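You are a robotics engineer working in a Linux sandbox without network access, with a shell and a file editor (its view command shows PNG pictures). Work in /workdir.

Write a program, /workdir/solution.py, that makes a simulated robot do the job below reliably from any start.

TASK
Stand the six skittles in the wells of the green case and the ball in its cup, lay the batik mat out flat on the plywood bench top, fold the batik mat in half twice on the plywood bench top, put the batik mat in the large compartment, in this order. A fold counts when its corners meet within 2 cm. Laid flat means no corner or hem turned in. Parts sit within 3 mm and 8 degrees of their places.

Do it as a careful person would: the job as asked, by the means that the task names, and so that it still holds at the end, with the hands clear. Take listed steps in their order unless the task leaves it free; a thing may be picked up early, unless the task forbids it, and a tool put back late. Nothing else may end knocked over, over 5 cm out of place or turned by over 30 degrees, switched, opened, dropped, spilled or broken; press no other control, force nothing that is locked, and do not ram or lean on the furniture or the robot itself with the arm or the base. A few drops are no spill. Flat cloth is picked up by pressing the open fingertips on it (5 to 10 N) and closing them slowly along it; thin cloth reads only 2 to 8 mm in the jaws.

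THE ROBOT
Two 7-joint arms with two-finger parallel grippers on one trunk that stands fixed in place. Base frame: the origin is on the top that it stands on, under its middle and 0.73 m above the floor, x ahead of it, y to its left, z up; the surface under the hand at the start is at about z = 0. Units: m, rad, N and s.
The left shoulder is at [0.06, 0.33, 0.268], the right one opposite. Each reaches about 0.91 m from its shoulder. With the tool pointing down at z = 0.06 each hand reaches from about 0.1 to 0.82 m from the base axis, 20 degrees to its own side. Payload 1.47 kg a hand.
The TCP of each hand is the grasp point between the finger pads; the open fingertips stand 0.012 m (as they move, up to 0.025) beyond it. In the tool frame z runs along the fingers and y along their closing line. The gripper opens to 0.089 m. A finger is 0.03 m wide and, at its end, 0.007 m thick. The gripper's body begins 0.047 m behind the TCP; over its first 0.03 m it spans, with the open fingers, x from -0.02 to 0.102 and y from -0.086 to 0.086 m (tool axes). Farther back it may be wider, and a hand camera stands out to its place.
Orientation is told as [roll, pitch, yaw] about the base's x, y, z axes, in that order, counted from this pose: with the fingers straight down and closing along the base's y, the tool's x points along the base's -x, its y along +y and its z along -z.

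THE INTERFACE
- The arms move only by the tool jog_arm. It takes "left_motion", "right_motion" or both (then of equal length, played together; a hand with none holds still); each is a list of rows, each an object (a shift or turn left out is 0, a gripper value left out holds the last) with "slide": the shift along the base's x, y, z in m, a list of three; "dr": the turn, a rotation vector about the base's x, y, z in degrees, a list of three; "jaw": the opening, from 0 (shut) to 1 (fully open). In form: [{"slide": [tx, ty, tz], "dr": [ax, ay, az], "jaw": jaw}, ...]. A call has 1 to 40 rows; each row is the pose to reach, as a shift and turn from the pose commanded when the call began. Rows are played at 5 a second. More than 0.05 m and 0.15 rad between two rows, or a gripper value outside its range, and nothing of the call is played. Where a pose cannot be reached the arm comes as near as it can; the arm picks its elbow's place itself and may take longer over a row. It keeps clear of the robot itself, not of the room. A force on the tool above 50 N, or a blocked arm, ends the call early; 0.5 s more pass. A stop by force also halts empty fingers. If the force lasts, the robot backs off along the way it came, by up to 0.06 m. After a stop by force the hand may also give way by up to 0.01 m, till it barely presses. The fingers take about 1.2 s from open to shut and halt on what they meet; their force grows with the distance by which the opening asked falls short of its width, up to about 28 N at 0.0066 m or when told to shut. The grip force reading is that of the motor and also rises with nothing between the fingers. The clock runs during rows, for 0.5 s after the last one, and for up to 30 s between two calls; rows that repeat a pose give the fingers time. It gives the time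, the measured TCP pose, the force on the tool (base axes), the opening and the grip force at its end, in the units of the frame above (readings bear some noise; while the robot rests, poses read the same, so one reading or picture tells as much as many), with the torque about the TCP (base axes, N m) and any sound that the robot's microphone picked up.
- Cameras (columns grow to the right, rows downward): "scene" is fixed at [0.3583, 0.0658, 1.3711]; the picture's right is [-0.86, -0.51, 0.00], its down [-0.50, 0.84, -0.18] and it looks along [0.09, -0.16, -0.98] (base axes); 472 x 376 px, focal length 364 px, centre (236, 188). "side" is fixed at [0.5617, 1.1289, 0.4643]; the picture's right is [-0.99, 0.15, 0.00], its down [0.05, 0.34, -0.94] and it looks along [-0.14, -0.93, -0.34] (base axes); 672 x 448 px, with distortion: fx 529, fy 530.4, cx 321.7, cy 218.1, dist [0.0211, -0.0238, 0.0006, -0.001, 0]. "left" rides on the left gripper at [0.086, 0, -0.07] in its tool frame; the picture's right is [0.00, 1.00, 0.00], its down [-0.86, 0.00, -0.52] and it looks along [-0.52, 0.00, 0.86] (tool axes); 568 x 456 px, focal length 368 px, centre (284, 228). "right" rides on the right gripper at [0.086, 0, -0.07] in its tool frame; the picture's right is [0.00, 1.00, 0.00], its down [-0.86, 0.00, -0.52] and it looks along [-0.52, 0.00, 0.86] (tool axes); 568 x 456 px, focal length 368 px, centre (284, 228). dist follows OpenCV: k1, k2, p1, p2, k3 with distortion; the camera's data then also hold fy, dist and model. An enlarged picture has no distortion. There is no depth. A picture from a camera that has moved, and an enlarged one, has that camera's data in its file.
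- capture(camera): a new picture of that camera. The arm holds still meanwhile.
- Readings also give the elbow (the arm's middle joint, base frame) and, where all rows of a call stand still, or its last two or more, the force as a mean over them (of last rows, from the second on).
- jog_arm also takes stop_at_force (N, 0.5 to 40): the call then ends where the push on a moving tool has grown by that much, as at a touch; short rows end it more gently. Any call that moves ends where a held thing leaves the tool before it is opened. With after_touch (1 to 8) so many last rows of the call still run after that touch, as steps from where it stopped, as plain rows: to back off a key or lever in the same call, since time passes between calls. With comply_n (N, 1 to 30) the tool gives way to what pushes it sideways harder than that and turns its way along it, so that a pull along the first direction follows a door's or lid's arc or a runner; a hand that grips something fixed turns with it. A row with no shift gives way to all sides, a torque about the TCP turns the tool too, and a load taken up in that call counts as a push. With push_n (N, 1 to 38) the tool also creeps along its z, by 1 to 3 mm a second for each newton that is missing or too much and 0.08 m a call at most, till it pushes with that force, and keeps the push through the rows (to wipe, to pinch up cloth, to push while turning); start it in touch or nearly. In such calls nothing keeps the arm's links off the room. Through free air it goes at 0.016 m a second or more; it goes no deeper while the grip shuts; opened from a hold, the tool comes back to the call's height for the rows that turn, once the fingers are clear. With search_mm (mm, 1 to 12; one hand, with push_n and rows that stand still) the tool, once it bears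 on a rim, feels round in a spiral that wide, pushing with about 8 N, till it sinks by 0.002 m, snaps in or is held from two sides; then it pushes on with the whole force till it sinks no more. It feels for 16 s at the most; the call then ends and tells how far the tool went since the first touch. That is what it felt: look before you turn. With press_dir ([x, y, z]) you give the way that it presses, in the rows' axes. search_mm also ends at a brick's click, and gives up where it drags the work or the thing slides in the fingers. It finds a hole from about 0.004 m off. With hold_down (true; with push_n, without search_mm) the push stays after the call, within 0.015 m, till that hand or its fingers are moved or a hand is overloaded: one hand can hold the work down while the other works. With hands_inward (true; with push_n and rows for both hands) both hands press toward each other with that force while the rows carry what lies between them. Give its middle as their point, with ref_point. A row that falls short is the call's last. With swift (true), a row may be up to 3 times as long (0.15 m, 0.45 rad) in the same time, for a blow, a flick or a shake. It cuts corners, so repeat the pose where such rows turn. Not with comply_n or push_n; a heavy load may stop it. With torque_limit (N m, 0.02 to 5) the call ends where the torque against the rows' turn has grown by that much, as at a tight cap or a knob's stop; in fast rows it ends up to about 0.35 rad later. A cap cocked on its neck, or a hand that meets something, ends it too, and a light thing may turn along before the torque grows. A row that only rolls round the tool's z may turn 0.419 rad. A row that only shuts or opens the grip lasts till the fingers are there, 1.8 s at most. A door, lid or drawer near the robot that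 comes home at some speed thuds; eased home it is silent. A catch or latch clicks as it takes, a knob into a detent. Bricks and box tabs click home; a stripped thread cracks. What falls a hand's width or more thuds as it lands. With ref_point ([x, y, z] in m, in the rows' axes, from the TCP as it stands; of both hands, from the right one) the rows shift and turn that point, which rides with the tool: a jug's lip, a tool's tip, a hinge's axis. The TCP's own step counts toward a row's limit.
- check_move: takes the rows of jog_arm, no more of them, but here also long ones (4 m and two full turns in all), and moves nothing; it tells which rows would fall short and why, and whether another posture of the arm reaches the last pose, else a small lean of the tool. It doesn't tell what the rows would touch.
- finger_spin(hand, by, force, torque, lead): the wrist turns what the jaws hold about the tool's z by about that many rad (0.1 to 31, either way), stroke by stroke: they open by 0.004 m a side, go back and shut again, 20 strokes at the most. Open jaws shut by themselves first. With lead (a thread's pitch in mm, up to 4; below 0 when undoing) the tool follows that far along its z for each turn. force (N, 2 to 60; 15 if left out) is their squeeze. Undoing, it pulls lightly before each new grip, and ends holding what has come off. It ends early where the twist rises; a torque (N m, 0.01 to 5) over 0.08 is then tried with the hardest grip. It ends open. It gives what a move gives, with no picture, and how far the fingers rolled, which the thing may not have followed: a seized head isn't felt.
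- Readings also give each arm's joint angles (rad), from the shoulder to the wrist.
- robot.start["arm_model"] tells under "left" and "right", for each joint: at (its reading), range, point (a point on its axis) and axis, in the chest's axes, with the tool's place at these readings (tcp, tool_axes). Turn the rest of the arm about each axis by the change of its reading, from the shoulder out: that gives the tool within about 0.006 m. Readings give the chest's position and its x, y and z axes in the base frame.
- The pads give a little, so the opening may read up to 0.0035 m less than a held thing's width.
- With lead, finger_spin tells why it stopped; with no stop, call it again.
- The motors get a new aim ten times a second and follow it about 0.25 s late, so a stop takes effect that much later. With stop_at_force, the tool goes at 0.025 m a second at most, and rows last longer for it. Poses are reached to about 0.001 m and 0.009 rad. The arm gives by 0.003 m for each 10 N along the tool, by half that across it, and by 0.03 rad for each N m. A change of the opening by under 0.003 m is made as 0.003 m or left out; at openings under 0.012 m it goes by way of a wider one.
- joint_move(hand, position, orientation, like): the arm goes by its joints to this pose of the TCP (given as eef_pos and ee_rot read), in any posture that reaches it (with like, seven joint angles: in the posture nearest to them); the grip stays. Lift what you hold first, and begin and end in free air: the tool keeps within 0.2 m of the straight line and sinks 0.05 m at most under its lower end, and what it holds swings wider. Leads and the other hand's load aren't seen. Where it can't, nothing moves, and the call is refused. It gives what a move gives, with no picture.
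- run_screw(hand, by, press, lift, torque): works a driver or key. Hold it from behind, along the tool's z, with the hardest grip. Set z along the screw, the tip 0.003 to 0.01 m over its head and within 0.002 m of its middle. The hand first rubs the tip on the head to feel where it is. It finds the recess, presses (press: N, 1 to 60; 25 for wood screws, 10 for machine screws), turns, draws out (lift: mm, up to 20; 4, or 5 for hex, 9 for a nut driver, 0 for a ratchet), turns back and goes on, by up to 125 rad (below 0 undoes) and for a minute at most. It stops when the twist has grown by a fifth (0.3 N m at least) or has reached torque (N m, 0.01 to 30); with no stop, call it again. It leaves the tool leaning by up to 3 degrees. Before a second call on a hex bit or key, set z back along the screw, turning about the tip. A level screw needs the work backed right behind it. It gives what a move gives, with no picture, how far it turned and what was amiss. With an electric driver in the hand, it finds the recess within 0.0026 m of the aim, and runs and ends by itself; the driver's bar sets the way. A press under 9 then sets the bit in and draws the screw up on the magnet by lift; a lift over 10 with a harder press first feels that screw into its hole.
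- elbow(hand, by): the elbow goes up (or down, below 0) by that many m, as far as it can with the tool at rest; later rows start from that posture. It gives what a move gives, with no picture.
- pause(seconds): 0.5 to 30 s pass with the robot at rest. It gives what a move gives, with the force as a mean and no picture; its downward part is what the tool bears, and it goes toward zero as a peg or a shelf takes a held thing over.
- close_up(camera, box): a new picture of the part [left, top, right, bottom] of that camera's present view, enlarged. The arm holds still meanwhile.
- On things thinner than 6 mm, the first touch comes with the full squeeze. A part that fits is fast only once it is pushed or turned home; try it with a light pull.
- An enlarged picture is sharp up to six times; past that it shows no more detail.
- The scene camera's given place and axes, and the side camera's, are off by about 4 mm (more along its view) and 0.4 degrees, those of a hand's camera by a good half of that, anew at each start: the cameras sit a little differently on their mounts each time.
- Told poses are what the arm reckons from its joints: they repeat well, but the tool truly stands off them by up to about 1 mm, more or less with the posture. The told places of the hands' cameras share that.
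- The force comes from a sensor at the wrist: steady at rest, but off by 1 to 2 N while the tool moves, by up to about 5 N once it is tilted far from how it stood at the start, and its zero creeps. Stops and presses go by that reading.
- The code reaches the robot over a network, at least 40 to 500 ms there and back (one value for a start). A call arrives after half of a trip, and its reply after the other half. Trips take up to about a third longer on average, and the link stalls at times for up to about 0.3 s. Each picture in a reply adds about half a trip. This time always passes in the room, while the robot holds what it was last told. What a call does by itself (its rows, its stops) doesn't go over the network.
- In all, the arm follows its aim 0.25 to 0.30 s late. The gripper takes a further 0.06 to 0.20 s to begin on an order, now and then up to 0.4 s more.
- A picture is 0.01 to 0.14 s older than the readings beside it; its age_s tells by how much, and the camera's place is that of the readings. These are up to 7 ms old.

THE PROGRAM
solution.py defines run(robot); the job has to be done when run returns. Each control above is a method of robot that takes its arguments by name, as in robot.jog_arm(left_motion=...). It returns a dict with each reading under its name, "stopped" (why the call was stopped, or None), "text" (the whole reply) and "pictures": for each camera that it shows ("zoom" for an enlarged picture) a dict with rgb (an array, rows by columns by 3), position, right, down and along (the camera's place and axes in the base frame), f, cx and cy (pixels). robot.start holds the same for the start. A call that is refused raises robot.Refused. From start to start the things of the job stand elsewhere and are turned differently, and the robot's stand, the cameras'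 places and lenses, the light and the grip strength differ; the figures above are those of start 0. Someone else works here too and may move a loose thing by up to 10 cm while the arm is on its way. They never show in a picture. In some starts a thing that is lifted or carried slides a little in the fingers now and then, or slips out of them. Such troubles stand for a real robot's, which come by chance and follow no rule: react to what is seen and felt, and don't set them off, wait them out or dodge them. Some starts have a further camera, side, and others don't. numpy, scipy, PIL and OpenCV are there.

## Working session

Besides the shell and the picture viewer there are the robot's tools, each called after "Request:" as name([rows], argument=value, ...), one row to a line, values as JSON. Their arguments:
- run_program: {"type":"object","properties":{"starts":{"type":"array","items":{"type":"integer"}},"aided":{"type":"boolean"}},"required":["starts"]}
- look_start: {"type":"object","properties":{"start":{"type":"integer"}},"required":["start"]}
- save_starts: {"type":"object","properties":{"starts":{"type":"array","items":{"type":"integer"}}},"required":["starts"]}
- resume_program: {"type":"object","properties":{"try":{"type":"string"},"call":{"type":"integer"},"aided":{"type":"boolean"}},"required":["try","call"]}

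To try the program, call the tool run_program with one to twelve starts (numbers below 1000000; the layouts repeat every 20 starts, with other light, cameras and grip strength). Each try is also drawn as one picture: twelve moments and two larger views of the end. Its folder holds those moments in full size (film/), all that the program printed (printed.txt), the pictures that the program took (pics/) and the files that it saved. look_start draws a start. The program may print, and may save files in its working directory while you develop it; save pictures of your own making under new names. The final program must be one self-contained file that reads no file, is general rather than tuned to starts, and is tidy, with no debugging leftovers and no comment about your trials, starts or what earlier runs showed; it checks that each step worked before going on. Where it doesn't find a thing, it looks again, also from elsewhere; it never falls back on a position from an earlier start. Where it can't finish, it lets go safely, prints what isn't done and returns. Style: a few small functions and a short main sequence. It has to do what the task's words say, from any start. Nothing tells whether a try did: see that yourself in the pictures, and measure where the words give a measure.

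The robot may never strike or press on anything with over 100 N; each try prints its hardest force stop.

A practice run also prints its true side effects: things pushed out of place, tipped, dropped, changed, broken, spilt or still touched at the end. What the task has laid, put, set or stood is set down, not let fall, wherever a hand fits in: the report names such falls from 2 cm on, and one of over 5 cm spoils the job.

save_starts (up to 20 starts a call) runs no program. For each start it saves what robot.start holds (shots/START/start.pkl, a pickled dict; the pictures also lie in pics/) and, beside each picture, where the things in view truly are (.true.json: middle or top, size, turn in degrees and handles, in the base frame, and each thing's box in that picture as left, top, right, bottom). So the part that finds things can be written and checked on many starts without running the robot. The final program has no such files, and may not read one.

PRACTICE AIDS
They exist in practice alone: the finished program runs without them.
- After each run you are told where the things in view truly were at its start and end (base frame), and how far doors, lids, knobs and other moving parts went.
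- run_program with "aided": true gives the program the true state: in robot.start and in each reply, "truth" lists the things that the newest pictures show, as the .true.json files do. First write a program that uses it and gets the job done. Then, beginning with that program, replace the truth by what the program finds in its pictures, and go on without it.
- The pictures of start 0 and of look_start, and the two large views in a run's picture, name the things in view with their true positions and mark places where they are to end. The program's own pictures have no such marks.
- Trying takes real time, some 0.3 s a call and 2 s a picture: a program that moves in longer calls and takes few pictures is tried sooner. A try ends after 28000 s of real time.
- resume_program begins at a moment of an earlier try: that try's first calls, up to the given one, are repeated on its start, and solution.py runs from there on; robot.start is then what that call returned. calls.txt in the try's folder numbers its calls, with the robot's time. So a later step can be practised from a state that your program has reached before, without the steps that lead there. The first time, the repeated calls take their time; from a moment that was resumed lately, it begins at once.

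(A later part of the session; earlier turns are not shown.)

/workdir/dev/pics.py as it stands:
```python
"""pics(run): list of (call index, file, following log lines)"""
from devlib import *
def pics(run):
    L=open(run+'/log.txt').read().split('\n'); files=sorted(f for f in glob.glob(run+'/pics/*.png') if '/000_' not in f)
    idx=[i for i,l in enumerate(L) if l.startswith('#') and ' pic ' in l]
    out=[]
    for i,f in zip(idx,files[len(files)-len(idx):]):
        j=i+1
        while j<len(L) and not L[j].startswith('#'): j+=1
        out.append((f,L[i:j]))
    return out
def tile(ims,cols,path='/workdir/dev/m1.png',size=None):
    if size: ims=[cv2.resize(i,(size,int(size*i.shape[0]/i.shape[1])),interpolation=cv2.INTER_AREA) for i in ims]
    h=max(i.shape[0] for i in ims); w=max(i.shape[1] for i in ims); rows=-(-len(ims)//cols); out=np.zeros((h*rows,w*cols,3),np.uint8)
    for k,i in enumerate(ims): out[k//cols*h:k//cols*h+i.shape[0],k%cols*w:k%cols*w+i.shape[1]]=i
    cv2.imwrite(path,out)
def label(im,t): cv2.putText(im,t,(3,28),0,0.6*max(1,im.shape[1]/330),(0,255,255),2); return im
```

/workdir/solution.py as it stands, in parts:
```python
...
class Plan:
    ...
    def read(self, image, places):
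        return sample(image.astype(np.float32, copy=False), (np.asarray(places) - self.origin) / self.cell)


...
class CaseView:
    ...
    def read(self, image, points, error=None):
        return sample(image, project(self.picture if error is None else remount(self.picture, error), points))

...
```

```bash
cd /workdir; python3 dev/final.py; cut -c1-260 runs/096_start227/log.txt | head -90; ls runs/096_start227/pics | grep png | tr '\n' ' '
```

```text
unused defs ['run']
once []
unused local closing {'width'}
undefined {'Rotation', 'itertools', 'optimize', 'contextlib', 'ndimage', 'cv2', 'np'}
1897 lines; longest 137 []
#1 pic {'camera': 'scene'}
#2 pic {'camera': 'scene', 'box': [117, 77, 243, 178]}
   skittle [-0.106 -0.122] 0.77
   skittle [-0.071 -0.081] 0.92
   skittle [-0.036 -0.123] 0.82
   skittle [-0.002 -0.081] 0.98
   skittle [ 0.034 -0.123] 0.84
   skittle [ 0.069 -0.08 ] 0.95
   survey [0.728 0.174] 165.67389986578544 0.887013 [[-0.1061, -0.1221], [-0.071, -0.0808], [-0.036, -0.1225], [-0.0017, -0.0813], [0.0343, -0.1225], [0.0686, -0.0803]] [ 0.106 -0.119]
   CASE [0.729, 0.181, 0.012] 166.0
#3 t1036.4 joint L [0.703 0.2   0.19 ] r[-14  -1  80] F[-0.4, 0.0, -0.1] o40.5 c0.30 s0.0
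#4 t1037.6 jog_a L [0.702 0.2   0.152] r[-14  -1  80] F[0.4, -0.2, -0.2] o40.5 c0.30 s0.0
#5 pic {'camera': 'left'}
   look 0.87341666 (array([1.455, 4.989]), np.float64(-0.19613822950359355))
#6 t1040.1 jog_a L [0.703 0.199 0.191] r[-14  -1  80] F[-0.2, -0.2, -0.4] o40.5 c0.30 s0.0
#7 t1043.1 joint L [0.746 0.232 0.189] r[  0  14 172] F[-0.3, -0.1, -0.2] o40.5 c0.28 s-0.0
#8 t1044.2 jog_a L [0.747 0.231 0.165] r[  0  14 172] F[-0.2, -0.6, 0.1] o40.5 c0.27 s-0.0
#9 pic {'camera': 'left'}
   look 0.9298933 (array([-0.794,  0.922]), np.float64(-0.06505756651403109))
#10 t1045.9 jog_a L [0.746 0.231 0.189] r[  0  14 172] F[-0.6, -0.4, -0.1] o40.5 c0.28 s-0.0
#11 t1048.9 joint L [0.714 0.275 0.19 ] r[ 14  -1 -96] F[-0.1, 0.1, -0.1] o40.5 c0.30 s-0.0
#12 t1050.8 jog_a L [0.715 0.275 0.156] r[ 14  -1 -97] F[-0.5, -0.3, -0.1] o40.5 c0.30 s-0.0
#13 pic {'camera': 'left'}
   look 0.9088549 (array([-0.135, -1.106]), np.float64(0.38349470064199975))
   calibrated [0.729 0.179] 165.62496448751313 [-2.268  0.553 -3.039] [-5.234 -0.835  0.088]
#14 t1052.9 jog_a L [0.714 0.275 0.189] r[ 14  -1 -97] F[-0.1, 0.0, -0.2] o40.5 c0.30 s-0.0
#15 t1056.8 joint L [0.38 0.48 0.48] r[   0   63 -180] F[-0.4, 0.0, -0.3] o40.5 c0.04 s0.1
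#16 pic {'camera': 'scene'}
#17 pic {'camera': 'scene', 'box': [115, 77, 242, 178]}
   skittle [-0.106 -0.122] 0.76
   skittle [-0.071 -0.081] 0.92
   skittle [-0.036 -0.123] 0.82
   skittle [-0.002 -0.081] 0.98
   skittle [ 0.034 -0.122] 0.83
   skittle [ 0.069 -0.081] 0.96
   survey [0.729 0.179] 165.69939970071556 0.8857788 [[-0.1062, -0.1222], [-0.0709, -0.0808], [-0.036, -0.1227], [-0.0017, -0.0813], [0.0343, -0.1224], [0.0686, -0.0806]] [ 0.106 -0.119]
   CASE [0.729, 0.181, 0.012] 166.0
#18 pic {'camera': 'scene'}
   site [ 0.41 -0.08] 25.0 margin 0.032653938978910446
   site [0.38 0.  ] 5.0 margin 0.06
   site [ 0.39 -0.05] 5.0 margin 0.06
#19 pic {'camera': 'scene'}
#20 pic {'camera': 'scene', 'box': [156, 136, 319, 265]}
    area 0.0598 whole True [([0.562, -0.238], 159, np.float32(1.0), True), ([0.384, 0.136], -106, np.float32(1.0), True), ([0.433, -0.298], 70, np.float32(0.04), True), ([0.258, 0.074], -17, np.float32(0.01), True)]
   MAT  [[0.385, 0.14, 0.009], [0.56, -0.239, 0.001], [0.562, -0.235, 0.013], [0.385, 0.125, 0.021]] open 0.51 top 0.021 {}
   MAT step0 [[0.385, 0.14, 0.009], [0.56, -0.239, 0.001], [0.562, -0.235, 0.013], [0.385, 0.125, 0.021]] open 0.51 top 0.021 {}
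   step0 sides [144 413] area 0.503 flaws [1 1 3 5] 5 true [[69, 210, 9], [66, -207, 1], [70, -204, 13], [63, 197, 21]] gaps [ 13  19 401 404 415 418]
   call 20
   MAT  [[0.385, 0.14, 0.009], [0.56, -0.239, 0.001], [0.562, -0.235, 0.013], [0.385, 0.125, 0.021]] open 0.51 top 0.021 {}
   MAT  [[0.385, 0.14, 0.009], [0.56, -0.239, 0.001], [0.562, -0.235, 0.013], [0.385, 0.125, 0.021]] open 0.51 top 0.021 {}
#21 t1061.6 jog_a L [0.381 0.48  0.48 ] r[   0   63 -180] F[-0.4, 0.0, -0.3] o40.5 c0.04 s0.1 R [ 0.5   -0.349  0.64 ] r[  0  63 180] F[-1.8, -0.6, 1.2] o39.4 c0.06 s0.6
#22 t1064.4 joint L [0.335 0.085 0.191] r[  0   0 115] F[-0.3, -0.3, -0.3] o40.5 c0.24 s-0.0
#23 t1067.8 joint R [ 0.489 -0.246  0.191] r[  0   0 115] F[0.2, 0.0, 0.3] o39.4 c0.11 s0.6
#24 t1069.0 jog_a L [0.334 0.085 0.17 ] r[  0   0 115] F[-0.1, -0.4, -0.3] o40.5 c0.23 s-0.0 R [ 0.49  -0.244  0.17 ] r[  0   0 115] F[0.4, 0.1, 0.3] o39.4 c0.11 s0.6
#25 pic {'camera': 'left'}
   middle -0.009999999999999998
   take left [0.324 0.107] -> [0.313 0.104] -65 0.0 False
#26 pic {'camera': 'right'}
   middle 0.009000000000000018
   take right [ 0.5   -0.267] -> [ 0.488 -0.27 ] 115 0.0 False
#27 t1071.8 jog_a L [0.323 0.082 0.058] r[  0   0 115] F[-0.8, -0.6, 0.2] o40.5 c0.22 s-0.0 R [ 0.478 -0.249  0.057] r[  0   0 115] F[0.2, 0.2, -0.4] o39.4 c0.13 s0.6
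#28 t1073.8 jog_a L [0.323 0.083 0.03 ] r[  0   0 115] F[-0.3, -0.1, 0.1] o40.5 c0.21 s0.0 R [ 0.478 -0.248  0.031] r[  0   0 115] F[0.4, 0.0, 0.1] o39.4 c0.14 s0.6
#29 t1075.7 jog_a L [0.324 0.082 0.027] r[  0   0 115] F[-1.0, 0.5, 7.0] o40.5 c0.21 s0.0 R [ 0.479 -0.249  0.027] r[  0   0 115] F[-1.6, 0.7, 7.8] o40.1 c0.14 s0.6
#30 t1085.6 jog_a L [0.323 0.081 0.028] r[  0   0 115] F[-1.3, 0.5, 8.1] o4.4 c0.21 s0.0 R [ 0.479 -0.249  0.027] r[ -1   0 115] F[-0.8, -0.3, 7.1] o4.4 c0.14 s0.6
#31 t1087.2 jog_a L [0.323 0.083 0.043] r[  0   0 115] F[-0.5, -0.7, -0.3] o2.4 c0.21 s0.0 R [ 0.478 -0.249  0.044] r[  0   0 115] F[0.2, 0.2, -0.1] o2.4 c0.14 s0.6
#32 t1090.3 jog_a L [0.323 0.083 0.174] r[  0   0 115] F[-0.5, -0.5, -0.5] o2.4 c0.23 s-0.0 R [ 0.478 -0.248  0.175] r[  0   0 115] F[0.3, 0.3, -0.5] o2.4 c0.10 s0.6
#33 t1092.6 jog_a L [0.497 0.158 0.17 ] r[  0   0 115] F[-0.5, -0.4, -0.3] o2.4 c0.24 s-0.0 R [ 0.649 -0.166  0.17 ] r[  0   0 115] F[-0.1, 0.3, -0.1] o2.4 c0.20 s0.8
#34 t1094.4 pause
#35 t1096.4 jog_a L [0.376 0.101 0.118] r[  0   0 115] F[-0.2, -0.4, -0.1] o2.4 c0.22 s0.0 R [ 0.526 -0.223  0.116] r[  0   0 115] F[0.2, 0.1, 0.0] o2.4 c0.14 s0.6
#36 t1099.6 jog_a L [0.277 0.059 0.035] r[  0   0 115] F[-0.2, -0.4, -0.3] o2.4 c0.21 s0.0 R [ 0.432 -0.271  0.037] r[  0   0 115] F[0.4, 0.3, 0.3] o2.4 c0.13 s0.5
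#37 t1101.9 jog_a L [0.277 0.059 0.035] r[  0   0 115] F[-0.3, -0.3, -0.4] o40.5 c0.21 s0.0 R [ 0.432 -0.271  0.037] r[  0   0 115] F[0.4, 0.2, 0.1] o40.5 c0.13 s0.5
#38 t1103.6 jog_a L [0.277 0.059 0.19 ] r[  0   0 115] F[-0.1, -0.2, -0.3] o40.5 c0.25 s-0.0 R [ 0.431 -0.271  0.19 ] r[  0   0 115] F[-0.1, 0.0, -0.4] o40.5 c0.07 s0.7
#39 t1106.6 joint L [0.38 0.48 0.48] r[   0   63 -180] F[-0.7, 0.0, -0.9] o40.5 c0.04 s0.1
#40 t1109.1 joint R [ 0.5  -0.35  0.64] r[  0  63 180] F[-1.4, -0.9, 1.0] o40.5 c0.06 s0.6
#41 pic {'camera': 'scene'}
#42 pic {'camera': 'scene', 'box': [157, 135, 319, 265]}
    area 0.0706 whole True [([0.431, -0.298], 69, np.float32(0.06), True), ([0.258, 0.073], -19, np.float32(0.06), True), ([0.41, 0.147], -110, np.float32(0.04), True), ([0.584, -0.23], 158, np.float32(0.02), True)]
   MAT  [[0.384, 0.139, 0.001], [0.561, -0.239, 0.002], [0.506, -0.263, 0.008], [0.333, 0.097, 0.018]] open 0.61 top 0.018 {}
   MAT step1 [[0.384, 0.139, 0.001], [0.561, -0.239, 0.002], [0.506, -0.263, 0.008], [0.333, 0.097, 0.018]] open 0.61 top 0.018 {}
   step1 sides [170 412] area 0.593 flaws [1 1 3 2] 5 true [[55, 212, 1], [57, -206, 2], [-3, -204, 8], [-9, 195, 18]] gaps [ 60  68 400 406 417 420]
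   call 42
   MAT  [[0.384, 0.139, 0.001], [0.561, -0.239, 0.002], [0.506, -0.263, 0.008], [0.333, 0.097, 0.018]] open 0.61 top 0.018 {}
   top 5 [ 3. 40.]
   top 5 [ 4. 39.]
   ends {-1: np.float64(0.002709635184489481), 1: np.float64(0.003744947715831321)} {1: np.float64(0.004553478601521664), -1: np.float64(0.0025478661335275677)} 1
#43 t1113.7 joint R [0.36  0.108 0.189] r[   0    0 -155] F[0.2, 0.2, -0.1] o40.5 c0.05 s0.7
#44 t1114.8 jog_a R [0.36  0.106 0.171] r[   0    0 -155] F[0.3, 0.0, 0.0] o40.5 c0.04 s0.7
#45 pic {'camera': 'right'}
   take right [0.336 0.111] -> [0.334 0.113] -65 0.0 False
#46 t1117.2 jog_a R [0.358 0.109 0.058] r[   0    0 -155] F[0.0, 0.5, 0.1] o45.6 c0.02 s0.7
559_scene.png 560_left.png 561_right.png 562_scene.png 563_zoom.png 566_left.png 570_left.png 574_left.png 577_scene.png 578_zoom.png 579_scene.png 580_scene.png 581_zoom.png 586_left.png 587_right.png 602_scene.png 603_zoom.png 606_right.png 617_right.png 627_right.png 635_right.png 644_right.png 654_scene.png 655_zoom.png 656_scene.png 657_zoom.png 660_left.png 667_zoom.png 672_scene.png 673_zoom.png 674_scene.png 675_zoom.png 
```

```bash
cd /workdir; python3 -c "import ast;ast.parse(open('solution.py').read())"; diff dev/solution_095.py solution.py; grep -nE "log\(|tick\(|true_|DEV|open\(" solution.py; cp solution.py dev/solution_097.py; cp -r dev/parts dev/parts_097
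```

```text
613,614c613,614
<     def fit_case(self, guesses, steps=4):
<         """The case's frame within so many steps of the best of the guesses, or None if its ridges aren't there."""
---
>     def fit_case(self, guesses, steps=4, least=0.6):
>         """The case's frame within so many steps of the best of the guesses; None if too little of its ridges is there."""
625c625
<         return case if self.quality > 0.6 else None
---
>         return case if self.quality > least else None
734c734
<         """A picture from the hand, which also tells where exactly the case stands."""
---
>         """A picture from the hand, which also tells where exactly the case stands. Till calibrated, a loose fit will do."""
736c736
<         case = view.fit_case([self.case], 0 if self.calibrated else 4)
---
>         case = view.fit_case([self.case], 0) if self.calibrated else view.fit_case([self.case], 5, 0.3)
752a753,754
>         if not all(CaseView(remount(view.picture, error)).fit_case([self.case], 0) for view in views):
>             raise Trouble("the hand's pictures of the case don't agree")
1309c1311
<         self.shares, self.last_hold, self.ironed = [], [], False
---
>         self.shares, self.last_hold, self.ironed, self.kinks = [], [], False, {}
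1650a1653
>         self.kinks = {s: np.linalg.norm(view.outline - frame(short, s * long), axis=1).min() for s in (1, -1)}
1694c1697,1698
<         The upper layer gains on the lower one round the crease, so the end where it is the shorter is taken."""
---
>         The upper layer gains on the lower one round the crease, so the end where it is the shorter is taken;
>         but not one whose upper corner is kinked, since that would be rolled in between the layers."""
1696,1697c1700,1701
<         top = max((TopLayer(view, [end]) for end in (-1, 1)), key=lambda top: top.slip[0])
<         s = int(np.sign(frame.local(top.corner)[1]))
---
>         slips = {int(np.sign(frame.local(top.corner)[1])): top.slip[0] for top in (TopLayer(view, [end]) for end in (-1, 1))}
>         s = max(slips, key=lambda s: slips[s] - 3 * max(self.kinks[s] - 0.005, 0))
429:    log = np.log(smooth + 6)
587:        shade = np.log(cv2.GaussianBlur(picture["rgb"][..., 1].astype(np.float32), (0, 0), 0.7) + 8)
1195:    shade, blue = (image - cv2.GaussianBlur(image, (0, 0), 2.5) for image in (np.log(plan.light + 10), plan.u))
```

Request:
run_program(starts=[259,240,241,242,244,245,246,247,249,251,253,256])

```text
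start 259: the program ran to its end; ended at 2161 s after 1165 calls; force stops 0; side effects: none; picture: runs/097_start259/film.png
truly, at the start (base frame, m): green game case middle [0.66, 0.146, 0.012], turned 166.0 degrees; red ball middle [0.546, 0.122, 0.02], turned 166.0 degrees; wooden skittle middle [0.746, 0.12, 0.041], turned 166.0 degrees; wooden skittle middle [0.679, 0.131, 0.041], turned 166.0 degrees; wooden skittle middle [0.614, 0.152, 0.041], turned 166.0 degrees; wooden skittle middle [0.72, 0.034, 0.041], turned 166.0 degrees; wooden skittle middle [0.655, 0.055, 0.041], turned 166.0 degrees; wooden skittle middle [0.588, 0.066, 0.041], turned 166.0 degrees; batik mat middle [0.325, 0.166, 0.021], its own corners [[0.402, 0.102, 0.001], [0.235, 0.114, 0.012], [0.305, 0.124, 0.04], [0.387, 0.237, 0.007]], 24% lying open; plywood bench top top [0.546, -0.058, 0.0], turned -180.0 degrees; large compartment top [0.649, 0.099, 0.004], turned 166.0 degrees
truly, at the end (base frame, m): green game case middle [0.632, -0.005, 0.012], turned 180.0 degrees; red ball middle [0.542, 0.181, 0.016], turned 142.0 degrees; wooden skittle middle [0.737, 0.118, 0.041], turned 180.0 degrees; wooden skittle middle [0.702, 0.076, 0.041], turned -180.0 degrees; wooden skittle middle [0.621, 0.102, 0.016], turned -49.0 degrees; wooden skittle middle [0.544, 0.114, 0.022], turned 116.0 degrees; wooden skittle middle [0.602, 0.17, 0.023], turned 174.0 degrees; wooden skittle middle [0.667, 0.118, 0.041], turned -180.0 degrees; batik mat middle [0.621, -0.011, 0.017], its own corners [[0.515, 0.026, 0.005], [0.526, 0.043, 0.014], [0.536, 0.04, 0.012], [0.524, 0.013, 0.005]], 21% lying open; plywood bench top top [0.546, -0.058, 0.0], turned -180.0 degrees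; large compartment top [0.632, -0.053, 0.004], turned 180.0 degrees
Looking again, since there is no way to tow the mat into the case.
Looking again, since there is no way to tow the mat into the case.
Looking again, since the fingers came down on something.
Looking again, since the fingers came down on something.
Looking again, since the fingers came down on something.
Looking again, since the fingers came down on something.
Looking again, since the mat slipped out of the fingers.
Looking again, since the left hand can't reach [ 0.66 -0.05  0.19].
Looking again, since the left hand can't reach [ 0.66 -0.05  0.19].
Looking again, since the left hand can't reach [ 0.66 -0.05  0.19].
Looking again, since the left hand can't reach [ 0.66 -0.05  0.19].
Looking again, since the left hand can't reach [ 0.66 -0.05  0.19].
Looking again, since the left hand can't reach [ 0.66 -0.05  0.19].
Looking again, since the left hand can't reach [ 0.66 -0.05  0.19].
Looking again, since the left hand can't reach [ 0.67 -0.05  0.19].
Looking again, since the left hand can't reach [ 0.67 -0.05  0.19].
Looking again, since the left hand can't reach [ 0.66 -0.05  0.19].
Not done, since the mat is not laid out flat: folding the mat and putting it away; the last check of the case.

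start 240: the program ran to its end; ended at 856 s after 446 calls; force stops 0; side effects: none; picture: runs/097_start240/film.png
truly, at the start (base frame, m): green game case middle [0.752, 0.179, 0.012], turned 23.0 degrees; red ball middle [0.829, 0.265, 0.02], turned 23.0 degrees; wooden skittle middle [0.667, 0.149, 0.041], turned 23.0 degrees; wooden skittle middle [0.727, 0.179, 0.041], turned 23.0 degrees; wooden skittle middle [0.792, 0.201, 0.041], turned 23.0 degrees; wooden skittle middle [0.637, 0.233, 0.041], turned 23.0 degrees; wooden skittle middle [0.701, 0.255, 0.041], turned 23.0 degrees; wooden skittle middle [0.762, 0.286, 0.041], turned 23.0 degrees; batik mat middle [0.32, 0.182, 0.023], its own corners [[0.356, 0.086, 0.001], [0.202, 0.17, 0.005], [0.238, 0.152, 0.013], [0.426, 0.184, 0.001]], 24% lying open; plywood bench top top [0.546, -0.058, 0.0], turned -180.0 degrees; large compartment top [0.733, 0.223, 0.004], turned 23.0 degrees
truly, at the end (base frame, m): green game case middle [0.752, 0.179, 0.012], turned 23.0 degrees; red ball middle [0.896, 0.111, 0.024], turned 14.0 degrees; wooden skittle middle [0.701, 0.026, 0.041], turned 22.0 degrees; wooden skittle middle [0.717, 0.077, 0.041], turned 23.0 degrees; wooden skittle middle [0.782, 0.105, 0.041], turned 24.0 degrees; wooden skittle middle [0.847, 0.132, 0.041], turned 22.0 degrees; wooden skittle middle [0.83, 0.08, 0.041], turned 27.0 degrees; wooden skittle middle [0.767, 0.053, 0.041], turned 23.0 degrees; batik mat middle [0.723, 0.218, 0.008], its own corners [[0.654, 0.123, 0.005], [0.653, 0.117, 0.012], [0.648, 0.114, 0.011], [0.655, 0.121, 0.006]], 26% lying open; plywood bench top top [0.546, -0.058, 0.0], turned -180.0 degrees; large compartment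 top [0.733, 0.223, 0.004], turned 23.0 degrees
Looking again, since joint_move was refused: it found no way there; nothing moved.
Looking again, since the right hand can't reach [ 0.67 -0.12  0.19].
Done: the skittles, the ball and the folded mat are in the case.

start 241: the program ran to its end; ended at 869 s after 470 calls; force stops 0; side effects: none; picture: runs/097_start241/film.png
truly, at the start (base frame, m): green game case middle [0.67, 0.118, 0.012], turned -121.0 degrees; red ball middle [0.659, 0.002, 0.02], turned -121.0 degrees; wooden skittle middle [0.72, 0.193, 0.041], turned -121.0 degrees; wooden skittle middle [0.69, 0.132, 0.041], turned -121.0 degrees; wooden skittle middle [0.651, 0.076, 0.041], turned -121.0 degrees; wooden skittle middle [0.795, 0.142, 0.041], turned -121.0 degrees; wooden skittle middle [0.756, 0.087, 0.041], turned -121.0 degrees; wooden skittle middle [0.725, 0.026, 0.041], turned -121.0 degrees; batik mat middle [0.402, 0.193, 0.02], its own corners [[0.423, 0.097, 0.001], [0.299, 0.166, 0.007], [0.272, 0.288, 0.001], [0.489, 0.213, 0.003]], 28% lying open; plywood bench top top [0.546, -0.058, 0.0], turned -180.0 degrees; large compartment top [0.712, 0.093, 0.004], turned -121.0 degrees
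truly, at the end (base frame, m): green game case middle [0.67, 0.118, 0.012], turned -121.0 degrees; red ball middle [0.514, 0.087, 0.024], turned 73.0 degrees; wooden skittle middle [0.618, 0.271, 0.041], turned -121.0 degrees; wooden skittle middle [0.636, 0.219, 0.041], turned -121.0 degrees; wooden skittle middle [0.601, 0.16, 0.041], turned -121.0 degrees; wooden skittle middle [0.565, 0.1, 0.041], turned -121.0 degrees; wooden skittle middle [0.547, 0.151, 0.041], turned -122.0 degrees; wooden skittle middle [0.583, 0.211, 0.041], turned -121.0 degrees; batik mat middle [0.705, 0.091, 0.008], its own corners [[0.59, 0.043, 0.015], [0.594, 0.048, 0.011], [0.594, 0.047, 0.005], [0.592, 0.05, 0.016]], 26% lying open; plywood bench top top [0.546, -0.058, 0.0], turned -180.0 degrees; large compartment top [0.712, 0.093, 0.004], turned -121.0 degrees
Done: the skittles, the ball and the folded mat are in the case.

start 242: the program ran to its end; ended at 707 s after 430 calls; force stops 0; side effects: none; picture: runs/097_start242/film.png
truly, at the start (base frame, m): green game case middle [0.739, 0.164, 0.012], turned 15.0 degrees; red ball middle [0.828, 0.239, 0.02], turned 15.0 degrees; wooden skittle middle [0.651, 0.146, 0.041], turned 15.0 degrees; wooden skittle middle [0.715, 0.168, 0.041], turned 15.0 degrees; wooden skittle middle [0.782, 0.181, 0.041], turned 15.0 degrees; wooden skittle middle [0.633, 0.235, 0.041], turned 15.0 degrees; wooden skittle middle [0.7, 0.247, 0.041], turned 15.0 degrees; wooden skittle middle [0.764, 0.269, 0.041], turned 15.0 degrees; batik mat middle [0.324, 0.147, 0.021], its own corners [[0.401, 0.094, 0.001], [0.233, 0.108, 0.004], [0.307, 0.098, 0.045], [0.437, 0.228, 0.001]], 24% lying open; plywood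 bench top top [0.546, -0.058, 0.0], turned -180.0 degrees; large compartment top [0.727, 0.211, 0.004], turned 15.0 degrees
truly, at the end (base frame, m): green game case middle [0.739, 0.164, 0.012], turned 15.0 degrees; red ball middle [0.872, 0.077, 0.024], turned 23.0 degrees; wooden skittle middle [0.667, 0.02, 0.041], turned 17.0 degrees; wooden skittle middle [0.692, 0.069, 0.041], turned 15.0 degrees; wooden skittle middle [0.76, 0.087, 0.041], turned 21.0 degrees; wooden skittle middle [0.828, 0.105, 0.041], turned 15.0 degrees; wooden skittle middle [0.804, 0.055, 0.041], turned 15.0 degrees; wooden skittle middle [0.735, 0.037, 0.041], turned 18.0 degrees; batik mat middle [0.721, 0.207, 0.008], its own corners [[0.646, 0.113, 0.017], [0.637, 0.122, 0.005], [0.638, 0.119, 0.01], [0.639, 0.113, 0.012]], 27% lying open; plywood bench top top [0.546, -0.058, 0.0], turned -180.0 degrees; large compartment top [0.727, 0.211, 0.004], turned 15.0 degrees
Done: the skittles, the ball and the folded mat are in the case.

start 244: the program ran to its end; ended at 1162 s after 568 calls; force stops 0; side effects: none; picture: runs/097_start244/film.png
truly, at the start (base frame, m): green game case middle [0.697, 0.163, 0.012], turned 106.0 degrees; red ball middle [0.619, 0.25, 0.02], turned 106.0 degrees; wooden skittle middle [0.717, 0.075, 0.041], turned 106.0 degrees; wooden skittle middle [0.694, 0.139, 0.041], turned 106.0 degrees; wooden skittle middle [0.679, 0.206, 0.041], turned 106.0 degrees; wooden skittle middle [0.63, 0.055, 0.041], turned 106.0 degrees; wooden skittle middle [0.615, 0.122, 0.041], turned 106.0 degrees; wooden skittle middle [0.591, 0.186, 0.041], turned 106.0 degrees; batik mat middle [0.346, 0.2, 0.026], its own corners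 [[0.374, 0.107, 0.001], [0.243, 0.173, 0.016], [0.29, 0.169, 0.051], [0.44, 0.221, 0.001]], 21% lying open; plywood bench top top [0.546, -0.058, 0.0], turned -180.0 degrees; large compartment top [0.65, 0.15, 0.004], turned 106.0 degrees
truly, at the end (base frame, m): green game case middle [0.697, 0.163, 0.012], turned 106.0 degrees; red ball middle [0.78, 0.299, 0.024], turned 99.0 degrees; wooden skittle middle [0.844, 0.096, 0.041], turned 107.0 degrees; wooden skittle middle [0.793, 0.119, 0.041], turned 106.0 degrees; wooden skittle middle [0.774, 0.187, 0.041], turned 107.0 degrees; wooden skittle middle [0.754, 0.253, 0.041], turned 99.0 degrees; wooden skittle middle [0.804, 0.232, 0.041], turned 105.0 degrees; wooden skittle middle [0.824, 0.163, 0.041], turned 106.0 degrees; batik mat middle [0.645, 0.15, 0.008], its own corners [[0.553, 0.224, 0.02], [0.56, 0.234, 0.005], [0.555, 0.232, 0.006], [0.557, 0.23, 0.023]], 26% lying open; plywood bench top top [0.546, -0.058, 0.0], turned -180.0 degrees; large compartment top [0.65, 0.15, 0.004], turned 106.0 degrees
Looking again, since the right hand can't reach [ 0.2  -0.04  0.12].
Looking again, since joint_move was refused: it found no way there; nothing moved.
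Done: the skittles, the ball and the folded mat are in the case.

start 245: the program ran to its end; ended at 836 s after 475 calls; force stops 0; side effects: none; picture: runs/097_start245/film.png
truly, at the start (base frame, m): green game case middle [0.713, 0.185, 0.012], turned -62.0 degrees; red ball middle [0.806, 0.116, 0.02], turned -62.0 degrees; wooden skittle middle [0.675, 0.267, 0.041], turned -62.0 degrees; wooden skittle middle [0.712, 0.209, 0.041], turned -62.0 degrees; wooden skittle middle [0.739, 0.147, 0.041], turned -62.0 degrees; wooden skittle middle [0.757, 0.305, 0.041], turned -62.0 degrees; wooden skittle middle [0.785, 0.242, 0.041], turned -62.0 degrees; wooden skittle middle [0.821, 0.185, 0.041], turned -62.0 degrees; batik mat middle [0.378, 0.125, 0.019], its own corners [[0.401, 0.021, 0.001], [0.266, 0.122, 0.002], [0.347, 0.109, 0.033], [0.472, 0.089, 0.001]], 27% lying open; plywood bench top top [0.546, -0.058, 0.0], turned -180.0 degrees; large compartment top [0.756, 0.208, 0.004], turned -62.0 degrees
truly, at the end (base frame, m): green game case middle [0.713, 0.185, 0.012], turned -62.0 degrees; red ball middle [0.659, 0.036, 0.024], turned -81.0 degrees; wooden skittle middle [0.556, 0.222, 0.041], turned -62.0 degrees; wooden skittle middle [0.609, 0.209, 0.041], turned -62.0 degrees; wooden skittle middle [0.642, 0.148, 0.041], turned -62.0 degrees; wooden skittle middle [0.674, 0.086, 0.041], turned -62.0 degrees; wooden skittle middle [0.621, 0.097, 0.041], turned -62.0 degrees; wooden skittle middle [0.588, 0.16, 0.041], turned -62.0 degrees; batik mat middle [0.763, 0.199, 0.008], its own corners [[0.867, 0.141, 0.017], [0.866, 0.136, 0.005], [0.868, 0.137, 0.008], [0.866, 0.134, 0.008]], 26% lying open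; plywood bench top top [0.546, -0.058, 0.0], turned -180.0 degrees; large compartment top [0.756, 0.208, 0.004], turned -62.0 degrees
Done: the skittles, the ball and the folded mat are in the case.

start 246: the program ran to its end; ended at 1612 s after 888 calls; force stops 0; side effects: none; picture: runs/097_start246/film.png
truly, at the start (base frame, m): green game case middle [0.662, 0.142, 0.012], turned 123.0 degrees; red ball middle [0.563, 0.203, 0.02], turned 123.0 degrees; wooden skittle middle [0.707, 0.064, 0.041], turned 123.0 degrees; wooden skittle middle [0.666, 0.118, 0.041], turned 123.0 degrees; wooden skittle middle [0.633, 0.178, 0.041], turned 123.0 degrees; wooden skittle middle [0.628, 0.019, 0.041], turned 123.0 degrees; wooden skittle middle [0.596, 0.079, 0.041], turned 123.0 degrees; wooden skittle middle [0.555, 0.134, 0.041], turned 123.0 degrees; batik mat middle [0.382, 0.223, 0.024], its own corners [[0.395, 0.164, 0.001], [0.288, 0.248, 0.009], [0.334, 0.202, 0.045], [0.497, 0.197, 0.003]], 24% lying open; plywood bench top top [0.546, -0.058, 0.0], turned -180.0 degrees; large compartment top [0.621, 0.116, 0.004], turned 123.0 degrees
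truly, at the end (base frame, m): green game case middle [0.662, 0.142, 0.012], turned 123.0 degrees; red ball middle [0.704, 0.296, 0.024], turned -66.0 degrees; wooden skittle middle [0.822, 0.12, 0.041], turned 123.0 degrees; wooden skittle middle [0.768, 0.126, 0.041], turned 123.0 degrees; wooden skittle middle [0.73, 0.185, 0.041], turned 123.0 degrees; wooden skittle middle [0.692, 0.244, 0.041], turned 123.0 degrees; wooden skittle middle [0.746, 0.238, 0.041], turned 123.0 degrees; wooden skittle middle [0.784, 0.179, 0.041], turned 123.0 degrees; batik mat middle [0.619, 0.122, 0.008], its own corners [[0.519, 0.183, 0.005], [0.516, 0.177, 0.027], [0.513, 0.187, 0.015], [0.518, 0.18, 0.012]], 26% lying open; plywood bench top top [0.546, -0.058, 0.0], turned -180.0 degrees; large compartment top [0.622, 0.116, 0.004], turned 123.0 degrees
Done: the skittles, the ball and the folded mat are in the case.

start 247: the program ran to its end; ended at 675 s after 404 calls; force stops 0; side effects: none; picture: runs/097_start247/film.png
truly, at the start (base frame, m): green game case middle [0.729, 0.181, 0.012], turned 166.0 degrees; red ball middle [0.615, 0.159, 0.02], turned 166.0 degrees; wooden skittle middle [0.815, 0.154, 0.041], turned 166.0 degrees; wooden skittle middle [0.748, 0.166, 0.041], turned 166.0 degrees; wooden skittle middle [0.683, 0.188, 0.041], turned 166.0 degrees; wooden skittle middle [0.788, 0.068, 0.041], turned 166.0 degrees; wooden skittle middle [0.723, 0.09, 0.041], turned 166.0 degrees; wooden skittle middle [0.656, 0.102, 0.041], turned 166.0 degrees; batik mat middle [0.335, 0.125, 0.023], its own corners [[0.357, 0.07, 0.001], [0.234, 0.123, 0.002], [0.301, 0.097, 0.042], [0.459, 0.107, 0.003]], 22% lying open;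 plywood bench top top [0.546, -0.058, 0.0], turned -180.0 degrees; large compartment top [0.717, 0.134, 0.004], turned 166.0 degrees
truly, at the end (base frame, m): green game case middle [0.729, 0.181, 0.012], turned 166.0 degrees; red ball middle [0.655, 0.322, 0.024], turned 163.0 degrees; wooden skittle middle [0.861, 0.272, 0.041], turned 165.0 degrees; wooden skittle middle [0.817, 0.241, 0.041], turned 165.0 degrees; wooden skittle middle [0.748, 0.259, 0.041], turned 164.0 degrees; wooden skittle middle [0.682, 0.276, 0.041], turned 166.0 degrees; wooden skittle middle [0.726, 0.308, 0.041], turned 166.0 degrees; wooden skittle middle [0.793, 0.291, 0.041], turned 165.0 degrees; batik mat middle [0.71, 0.127, 0.008], its own corners [[0.62, 0.209, 0.006], [0.625, 0.204, 0.026], [0.615, 0.207, 0.01], [0.62, 0.209, 0.008]], 26% lying open; plywood bench top top [0.546, -0.058, 0.0], turned -180.0 degrees; large compartment top [0.717, 0.134, 0.004], turned 166.0 degrees
Done: the skittles, the ball and the folded mat are in the case.

start 249: the program ran to its end; ended at 939 s after 513 calls; force stops 0; side effects: none; picture: runs/097_start249/film.png
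truly, at the start (base frame, m): green game case middle [0.706, 0.209, 0.012], turned -177.0 degrees; red ball middle [0.605, 0.153, 0.02], turned -177.0 degrees; wooden skittle middle [0.797, 0.209, 0.041], turned -177.0 degrees; wooden skittle middle [0.729, 0.2, 0.041], turned -177.0 degrees; wooden skittle middle [0.661, 0.201, 0.041], turned -177.0 degrees; wooden skittle middle [0.797, 0.119, 0.041], turned -177.0 degrees; wooden skittle middle [0.729, 0.12, 0.041], turned -177.0 degrees; wooden skittle middle [0.661, 0.111, 0.041], turned -177.0 degrees; batik mat middle [0.361, 0.127, 0.021], its own corners [[0.419, 0.076, 0.002], [0.281, 0.091, 0.003], [0.323, 0.128, 0.052], [0.474, 0.17, 0.001]], 22% lying open; plywood bench top top [0.546, -0.058, 0.0], turned -180.0 degrees; large compartment top [0.709, 0.161, 0.004], turned -177.0 degrees
truly, at the end (base frame, m): green game case middle [0.707, 0.209, 0.012], turned -177.0 degrees; red ball middle [0.593, 0.321, 0.024], turned -168.0 degrees; wooden skittle middle [0.804, 0.336, 0.041], turned -177.0 degrees; wooden skittle middle [0.772, 0.294, 0.041], turned -176.0 degrees; wooden skittle middle [0.703, 0.289, 0.041], turned -176.0 degrees; wooden skittle middle [0.632, 0.285, 0.041], turned -177.0 degrees; wooden skittle middle [0.665, 0.329, 0.041], turned -177.0 degrees; wooden skittle middle [0.735, 0.333, 0.041], turned -177.0 degrees; batik mat middle [0.703, 0.155, 0.008], its own corners [[0.603, 0.086, 0.005], [0.609, 0.084, 0.021], [0.601, 0.087, 0.019], [0.605, 0.086, 0.013]], 25% lying open; plywood bench top top [0.546, -0.058, 0.0], turned -180.0 degrees; large compartment top [0.709, 0.161, 0.004], turned -177.0 degrees
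Looking again, since joint_move was refused: it found no way there; nothing moved.
Looking again, since joint_move was refused: it found no way there; nothing moved.
Done: the skittles, the ball and the folded mat are in the case.

start 251: the program ran to its end; ended at 1278 s after 685 calls; force stops 0; side effects: none; picture: runs/097_start251/film.png
truly, at the start (base frame, m): green game case middle [0.716, 0.14, 0.012], turned 112.0 degrees; red ball middle [0.631, 0.219, 0.02], turned 112.0 degrees; wooden skittle middle [0.745, 0.055, 0.041], turned 112.0 degrees; wooden skittle middle [0.715, 0.116, 0.041], turned 112.0 degrees; wooden skittle middle [0.694, 0.181, 0.041], turned 112.0 degrees; wooden skittle middle [0.659, 0.026, 0.041], turned 112.0 degrees; wooden skittle middle [0.639, 0.091, 0.041], turned 112.0 degrees; wooden skittle middle [0.609, 0.152, 0.041], turned 112.0 degrees; batik mat middle [0.422, 0.143, 0.022], its own corners [[0.476, 0.079, 0.001], [0.336, 0.08, 0.002], [0.38, 0.086, 0.047], [0.533, 0.174, 0.022]], 20% lying open; plywood bench top top [0.546, -0.058, 0.0], turned -180.0 degrees; large compartment top [0.671, 0.122, 0.004], turned 112.0 degrees
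truly, at the end (base frame, m): green game case middle [0.716, 0.14, 0.012], turned 112.0 degrees; red ball middle [0.786, 0.283, 0.024], turned 100.0 degrees; wooden skittle middle [0.868, 0.088, 0.041], turned 113.0 degrees; wooden skittle middle [0.816, 0.105, 0.041], turned 112.0 degrees; wooden skittle middle [0.79, 0.17, 0.041], turned 118.0 degrees; wooden skittle middle [0.764, 0.235, 0.041], turned 111.0 degrees; wooden skittle middle [0.816, 0.217, 0.041], turned 112.0 degrees; wooden skittle middle [0.842, 0.153, 0.041], turned 112.0 degrees; batik mat middle [0.671, 0.135, 0.011], its own corners [[0.571, 0.196, 0.018], [0.606, 0.208, 0.005], [0.575, 0.202, 0.005], [0.572, 0.201, 0.006]], 25% lying open; plywood bench top top [0.546, -0.058, 0.0], turned -180.0 degrees; large compartment top [0.671, 0.122, 0.004], turned 112.0 degrees
Done: the skittles, the ball and the folded mat are in the case.

start 253: the program ran to its end; ended at 707 s after 411 calls; force stops 0; side effects: none; picture: runs/097_start253/film.png
truly, at the start (base frame, m): green game case middle [0.62, 0.161, 0.012], turned 135.0 degrees; red ball middle [0.511, 0.201, 0.02], turned 135.0 degrees; wooden skittle middle [0.679, 0.094, 0.041], turned 135.0 degrees; wooden skittle middle [0.628, 0.139, 0.041], turned 135.0 degrees; wooden skittle middle [0.584, 0.191, 0.041], turned 135.0 degrees; wooden skittle middle [0.612, 0.034, 0.041], turned 135.0 degrees; wooden skittle middle [0.568, 0.086, 0.041], turned 135.0 degrees; wooden skittle middle [0.516, 0.131, 0.041], turned 135.0 degrees; batik mat middle [0.291, 0.184, 0.025], its own corners [[0.359, 0.123, 0.001], [0.198, 0.16, 0.002], [0.248, 0.12, 0.007], [0.354, 0.248, 0.001]], 21% lying open; plywood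 bench top top [0.496, -0.058, 0.0], turned -180.0 degrees; large compartment top [0.585, 0.127, 0.004], turned 135.0 degrees
truly, at the end (base frame, m): green game case middle [0.62, 0.161, 0.012], turned 135.0 degrees; red ball middle [0.629, 0.32, 0.024], turned 139.0 degrees; wooden skittle middle [0.78, 0.173, 0.041], turned 134.0 degrees; wooden skittle middle [0.726, 0.167, 0.041], turned 134.0 degrees; wooden skittle middle [0.677, 0.217, 0.041], turned 134.0 degrees; wooden skittle middle [0.629, 0.268, 0.041], turned 135.0 degrees; wooden skittle middle [0.683, 0.272, 0.041], turned 134.0 degrees; wooden skittle middle [0.732, 0.222, 0.041], turned 134.0 degrees; batik mat middle [0.582, 0.124, 0.008], its own corners [[0.463, 0.142, 0.017], [0.465, 0.15, 0.005], [0.462, 0.148, 0.009], [0.46, 0.146, 0.014]], 26% lying open; plywood bench top top [0.496, -0.058, 0.0], turned -180.0 degrees; large compartment top [0.585, 0.127, 0.004], turned 135.0 degrees
Done: the skittles, the ball and the folded mat are in the case.

start 256: the program ran to its end; ended at 685 s after 368 calls; force stops 0; side effects: none; picture: runs/097_start256/film.png
truly, at the start (base frame, m): green game case middle [0.733, 0.18, 0.012], turned 58.0 degrees; red ball middle [0.746, 0.295, 0.02], turned 58.0 degrees; wooden skittle middle [0.682, 0.106, 0.041], turned 58.0 degrees; wooden skittle middle [0.713, 0.166, 0.041], turned 58.0 degrees; wooden skittle middle [0.753, 0.221, 0.041], turned 58.0 degrees; wooden skittle middle [0.608, 0.157, 0.041], turned 58.0 degrees; wooden skittle middle [0.648, 0.212, 0.041], turned 58.0 degrees; wooden skittle middle [0.679, 0.273, 0.041], turned 58.0 degrees; batik mat middle [0.419, 0.215, 0.023], its own corners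 [[0.465, 0.133, 0.001], [0.317, 0.208, 0.001], [0.363, 0.159, 0.018], [0.489, 0.274, 0.001]], 21% lying open; plywood bench top top [0.546, -0.058, 0.0], turned -180.0 degrees; large compartment top [0.692, 0.205, 0.004], turned 58.0 degrees
truly, at the end (base frame, m): green game case middle [0.733, 0.18, 0.012], turned 58.0 degrees; red ball middle [0.89, 0.209, 0.024], turned -52.0 degrees; wooden skittle middle [0.781, 0.027, 0.041], turned 58.0 degrees; wooden skittle middle [0.765, 0.078, 0.041], turned 58.0 degrees; wooden skittle middle [0.801, 0.137, 0.041], turned 58.0 degrees; wooden skittle middle [0.838, 0.197, 0.041], turned 60.0 degrees; wooden skittle middle [0.855, 0.146, 0.041], turned 58.0 degrees; wooden skittle middle [0.819, 0.086, 0.041], turned 58.0 degrees; batik mat middle [0.686, 0.194, 0.008], its own corners [[0.686, 0.07, 0.01], [0.688, 0.073, 0.008], [0.684, 0.073, 0.008], [0.695, 0.078, 0.019]], 26% lying open; plywood bench top top [0.546, -0.058, 0.0], turned -180.0 degrees; large compartment top [0.692, 0.205, 0.004], turned 58.0 degrees
Done: the skittles, the ball and the folded mat are in the case.
```

```bash
cd /workdir; cmp solution.py runs/097_start256/solution.py && echo "solution.py is the tested one"; python3 - <<'E'
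import numpy as np, itertools
C={259:[[0.515,0.026,0.005],[0.526,0.043,0.014],[0.536,0.04,0.012],[0.524,0.013,0.005]],
240:[[0.654,0.123,0.005],[0.653,0.117,0.012],[0.648,0.114,0.011],[0.655,0.121,0.006]],
241:[[0.59,0.043,0.015],[0.594,0.048,0.011],[0.594,0.047,0.005],[0.592,0.05,0.016]],
242:[[0.646,0.113,0.017],[0.637,0.122,0.005],[0.638,0.119,0.01],[0.639,0.113,0.012]],
244:[[0.553,0.224,0.02],[0.56,0.234,0.005],[0.555,0.232,0.006],[0.557,0.23,0.023]],
245:[[0.867,0.141,0.017],[0.866,0.136,0.005],[0.868,0.137,0.008],[0.866,0.134,0.008]],
246:[[0.519,0.183,0.005],[0.516,0.177,0.027],[0.513,0.187,0.015],[0.518,0.18,0.012]],
247:[[0.62,0.209,0.006],[0.625,0.204,0.026],[0.615,0.207,0.01],[0.62,0.209,0.008]],
249:[[0.603,0.086,0.005],[0.609,0.084,0.021],[0.601,0.087,0.019],[0.605,0.086,0.013]],
251:[[0.571,0.196,0.018],[0.606,0.208,0.005],[0.575,0.202,0.005],[0.572,0.201,0.006]],
253:[[0.463,0.142,0.017],[0.465,0.15,0.005],[0.462,0.148,0.009],[0.46,0.146,0.014]],
256:[[0.686,0.07,0.01],[0.688,0.073,0.008],[0.684,0.073,0.008],[0.695,0.078,0.019]]}
P={240:((.752,.179,23),[(.896,.111),(.701,.026),(.717,.077),(.782,.105),(.847,.132),(.83,.08),(.767,.053)]),
241:((.67,.118,-121),[(.514,.087),(.618,.271),(.636,.219),(.601,.16),(.565,.1),(.547,.151),(.583,.211)]),
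242:((.739,.164,15),[(.872,.077),(.667,.02),(.692,.069),(.76,.087),(.828,.105),(.804,.055),(.735,.037)]),
244:((.697,.163,106),[(.78,.299),(.844,.096),(.793,.119),(.774,.187),(.754,.253),(.804,.232),(.824,.163)]),
245:((.713,.185,-62),[(.659,.036),(.556,.222),(.609,.209),(.642,.148),(.674,.086),(.621,.097),(.588,.16)]),
246:((.662,.142,123),[(.704,.296),(.822,.12),(.768,.126),(.73,.185),(.692,.244),(.746,.238),(.784,.179)]),
247:((.729,.181,166),[(.655,.322),(.861,.272),(.817,.241),(.748,.259),(.682,.276),(.726,.308),(.793,.291)]),
249:((.707,.209,-177),[(.593,.321),(.804,.336),(.772,.294),(.703,.289),(.632,.285),(.665,.329),(.735,.333)]),
251:((.716,.14,112),[(.786,.283),(.868,.088),(.816,.105),(.79,.17),(.764,.235),(.816,.217),(.842,.153)]),
253:((.62,.161,135),[(.629,.32),(.78,.173),(.726,.167),(.677,.217),(.629,.268),(.683,.272),(.732,.222)]),
256:((.733,.18,58),[(.89,.209),(.781,.027),(.765,.078),(.801,.137),(.838,.197),(.855,.146),(.819,.086)])}
W=np.array([(0.1063,-0.1183),(-0.105,-0.1224),(-0.07,-0.0804),(-0.035,-0.1224),(0,-0.0804),(0.035,-0.1224),(0.07,-0.0804)])
for k,c in C.items():
    c=np.array(c); g=lambda c:max(np.linalg.norm(a-b) for a,b in itertools.combinations(c,2))*1000; e=''
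    if k in P:
        (x,y,t),p=P[k]; t=np.radians(t); R=np.array([[np.cos(t),-np.sin(t)],[np.sin(t),np.cos(t)]])
        e='parts worst %.1f mm'%(1000*np.linalg.norm(((np.array(p)-(x,y))@R)[:,None]-W,axis=2).min(1).max())
    print(k,'xy %.0f  3D %.1f'%(g(c[:,:2]),g(c)),e)
E
timeout 100 python3 dev/t60.py 097
```

```text
solution.py is the tested one
259 xy 30  3D 31.4 
240 xy 11  3D 12.4 parts worst 2.3 mm
241 xy 7  3D 11.6 parts worst 1.2 mm
242 xy 13  3D 17.5 parts worst 2.7 mm
244 xy 12  3D 19.3 parts worst 1.9 mm
245 xy 7  3D 13.0 parts worst 1.8 mm
246 xy 10  3D 23.0 parts worst 1.2 mm
247 xy 10  3D 21.2 parts worst 2.4 mm
249 xy 9  3D 17.2 parts worst 1.8 mm
251 xy 37  3D 39.2 parts worst 1.4 mm
253 xy 8  3D 14.6 parts worst 1.8 mm
256 xy 12  3D 16.3 parts worst 1.6 mm
240: 0.24 0.30 0.43 0.74 S10/8 S6/5 F0/0 G16h G10 P21 P17 P8 P9
241: 0.27 0.33 0.37 0.36 0.50 0.61 S6/5 S3/5 F1/3 G4 G1 P17 P12 P9
242: 0.42 S11/8 S28/23 S5/7 S5/6 F2/2 G7 G4 P7
244: 0.20 0.40 0.63 0.54 0.58 S17/12 0.91 S35/33 S21/15 S9/9 S12/10 F3/3 G4 G2 P11 P8
245: 0.27 0.59 0.81 S8/20 S9/7 S1/11 F2/2 G2 G6 P17 P7
246: 0.23 0.33 0.77 S4/10 S6/9 F2/8 G51h G29 0.42 0.62 0.74 0.73 0.74 0.58 S20/14 0.70 0.64 0.61 S5/4 S4/4 F1/0 G5 G4 P17 P11 P8
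247: 0.21 0.31 0.54 0.61 S10/7 S2/5 F2/2 G7 G5 P15 P11 P10 P9 P10
249: 0.22 0.26 0.43 0.76 0.75 0.80 0.54 S7/6 S6/6 F2/1 G6 G3 P19 P10 P9
251: 0.20 0.30 0.47 0.75 S7/7 S3/4 F27/10 0.56 0.57 0.58 0.52 S15/11 S16/12 0.92 S10/10 S4/6 F3/2 G5 P14 P7 P8 P7
253: 0.21 0.28 0.53 0.76 S21/15 S11/9 S4/8 F2/3 G5 G3 P23 P8 P7 P8
256: 0.19 0.40 0.63 S11/13 S4/4 F2/2 G8 G7 P19 P9 P10
259: F1/2 G7h G3 P18 P8 0.21 0.24 0.33 0.72 0.88 S15/11 S12/11 0.45 0.59 0.84 S34/25 S18/14 S7/8 F1/21 0.57 S20/14 0.95 S17/12 S18/13 S13/10 F0/18 0.61 S10/9 S10/7 S9/11 S3/2
```

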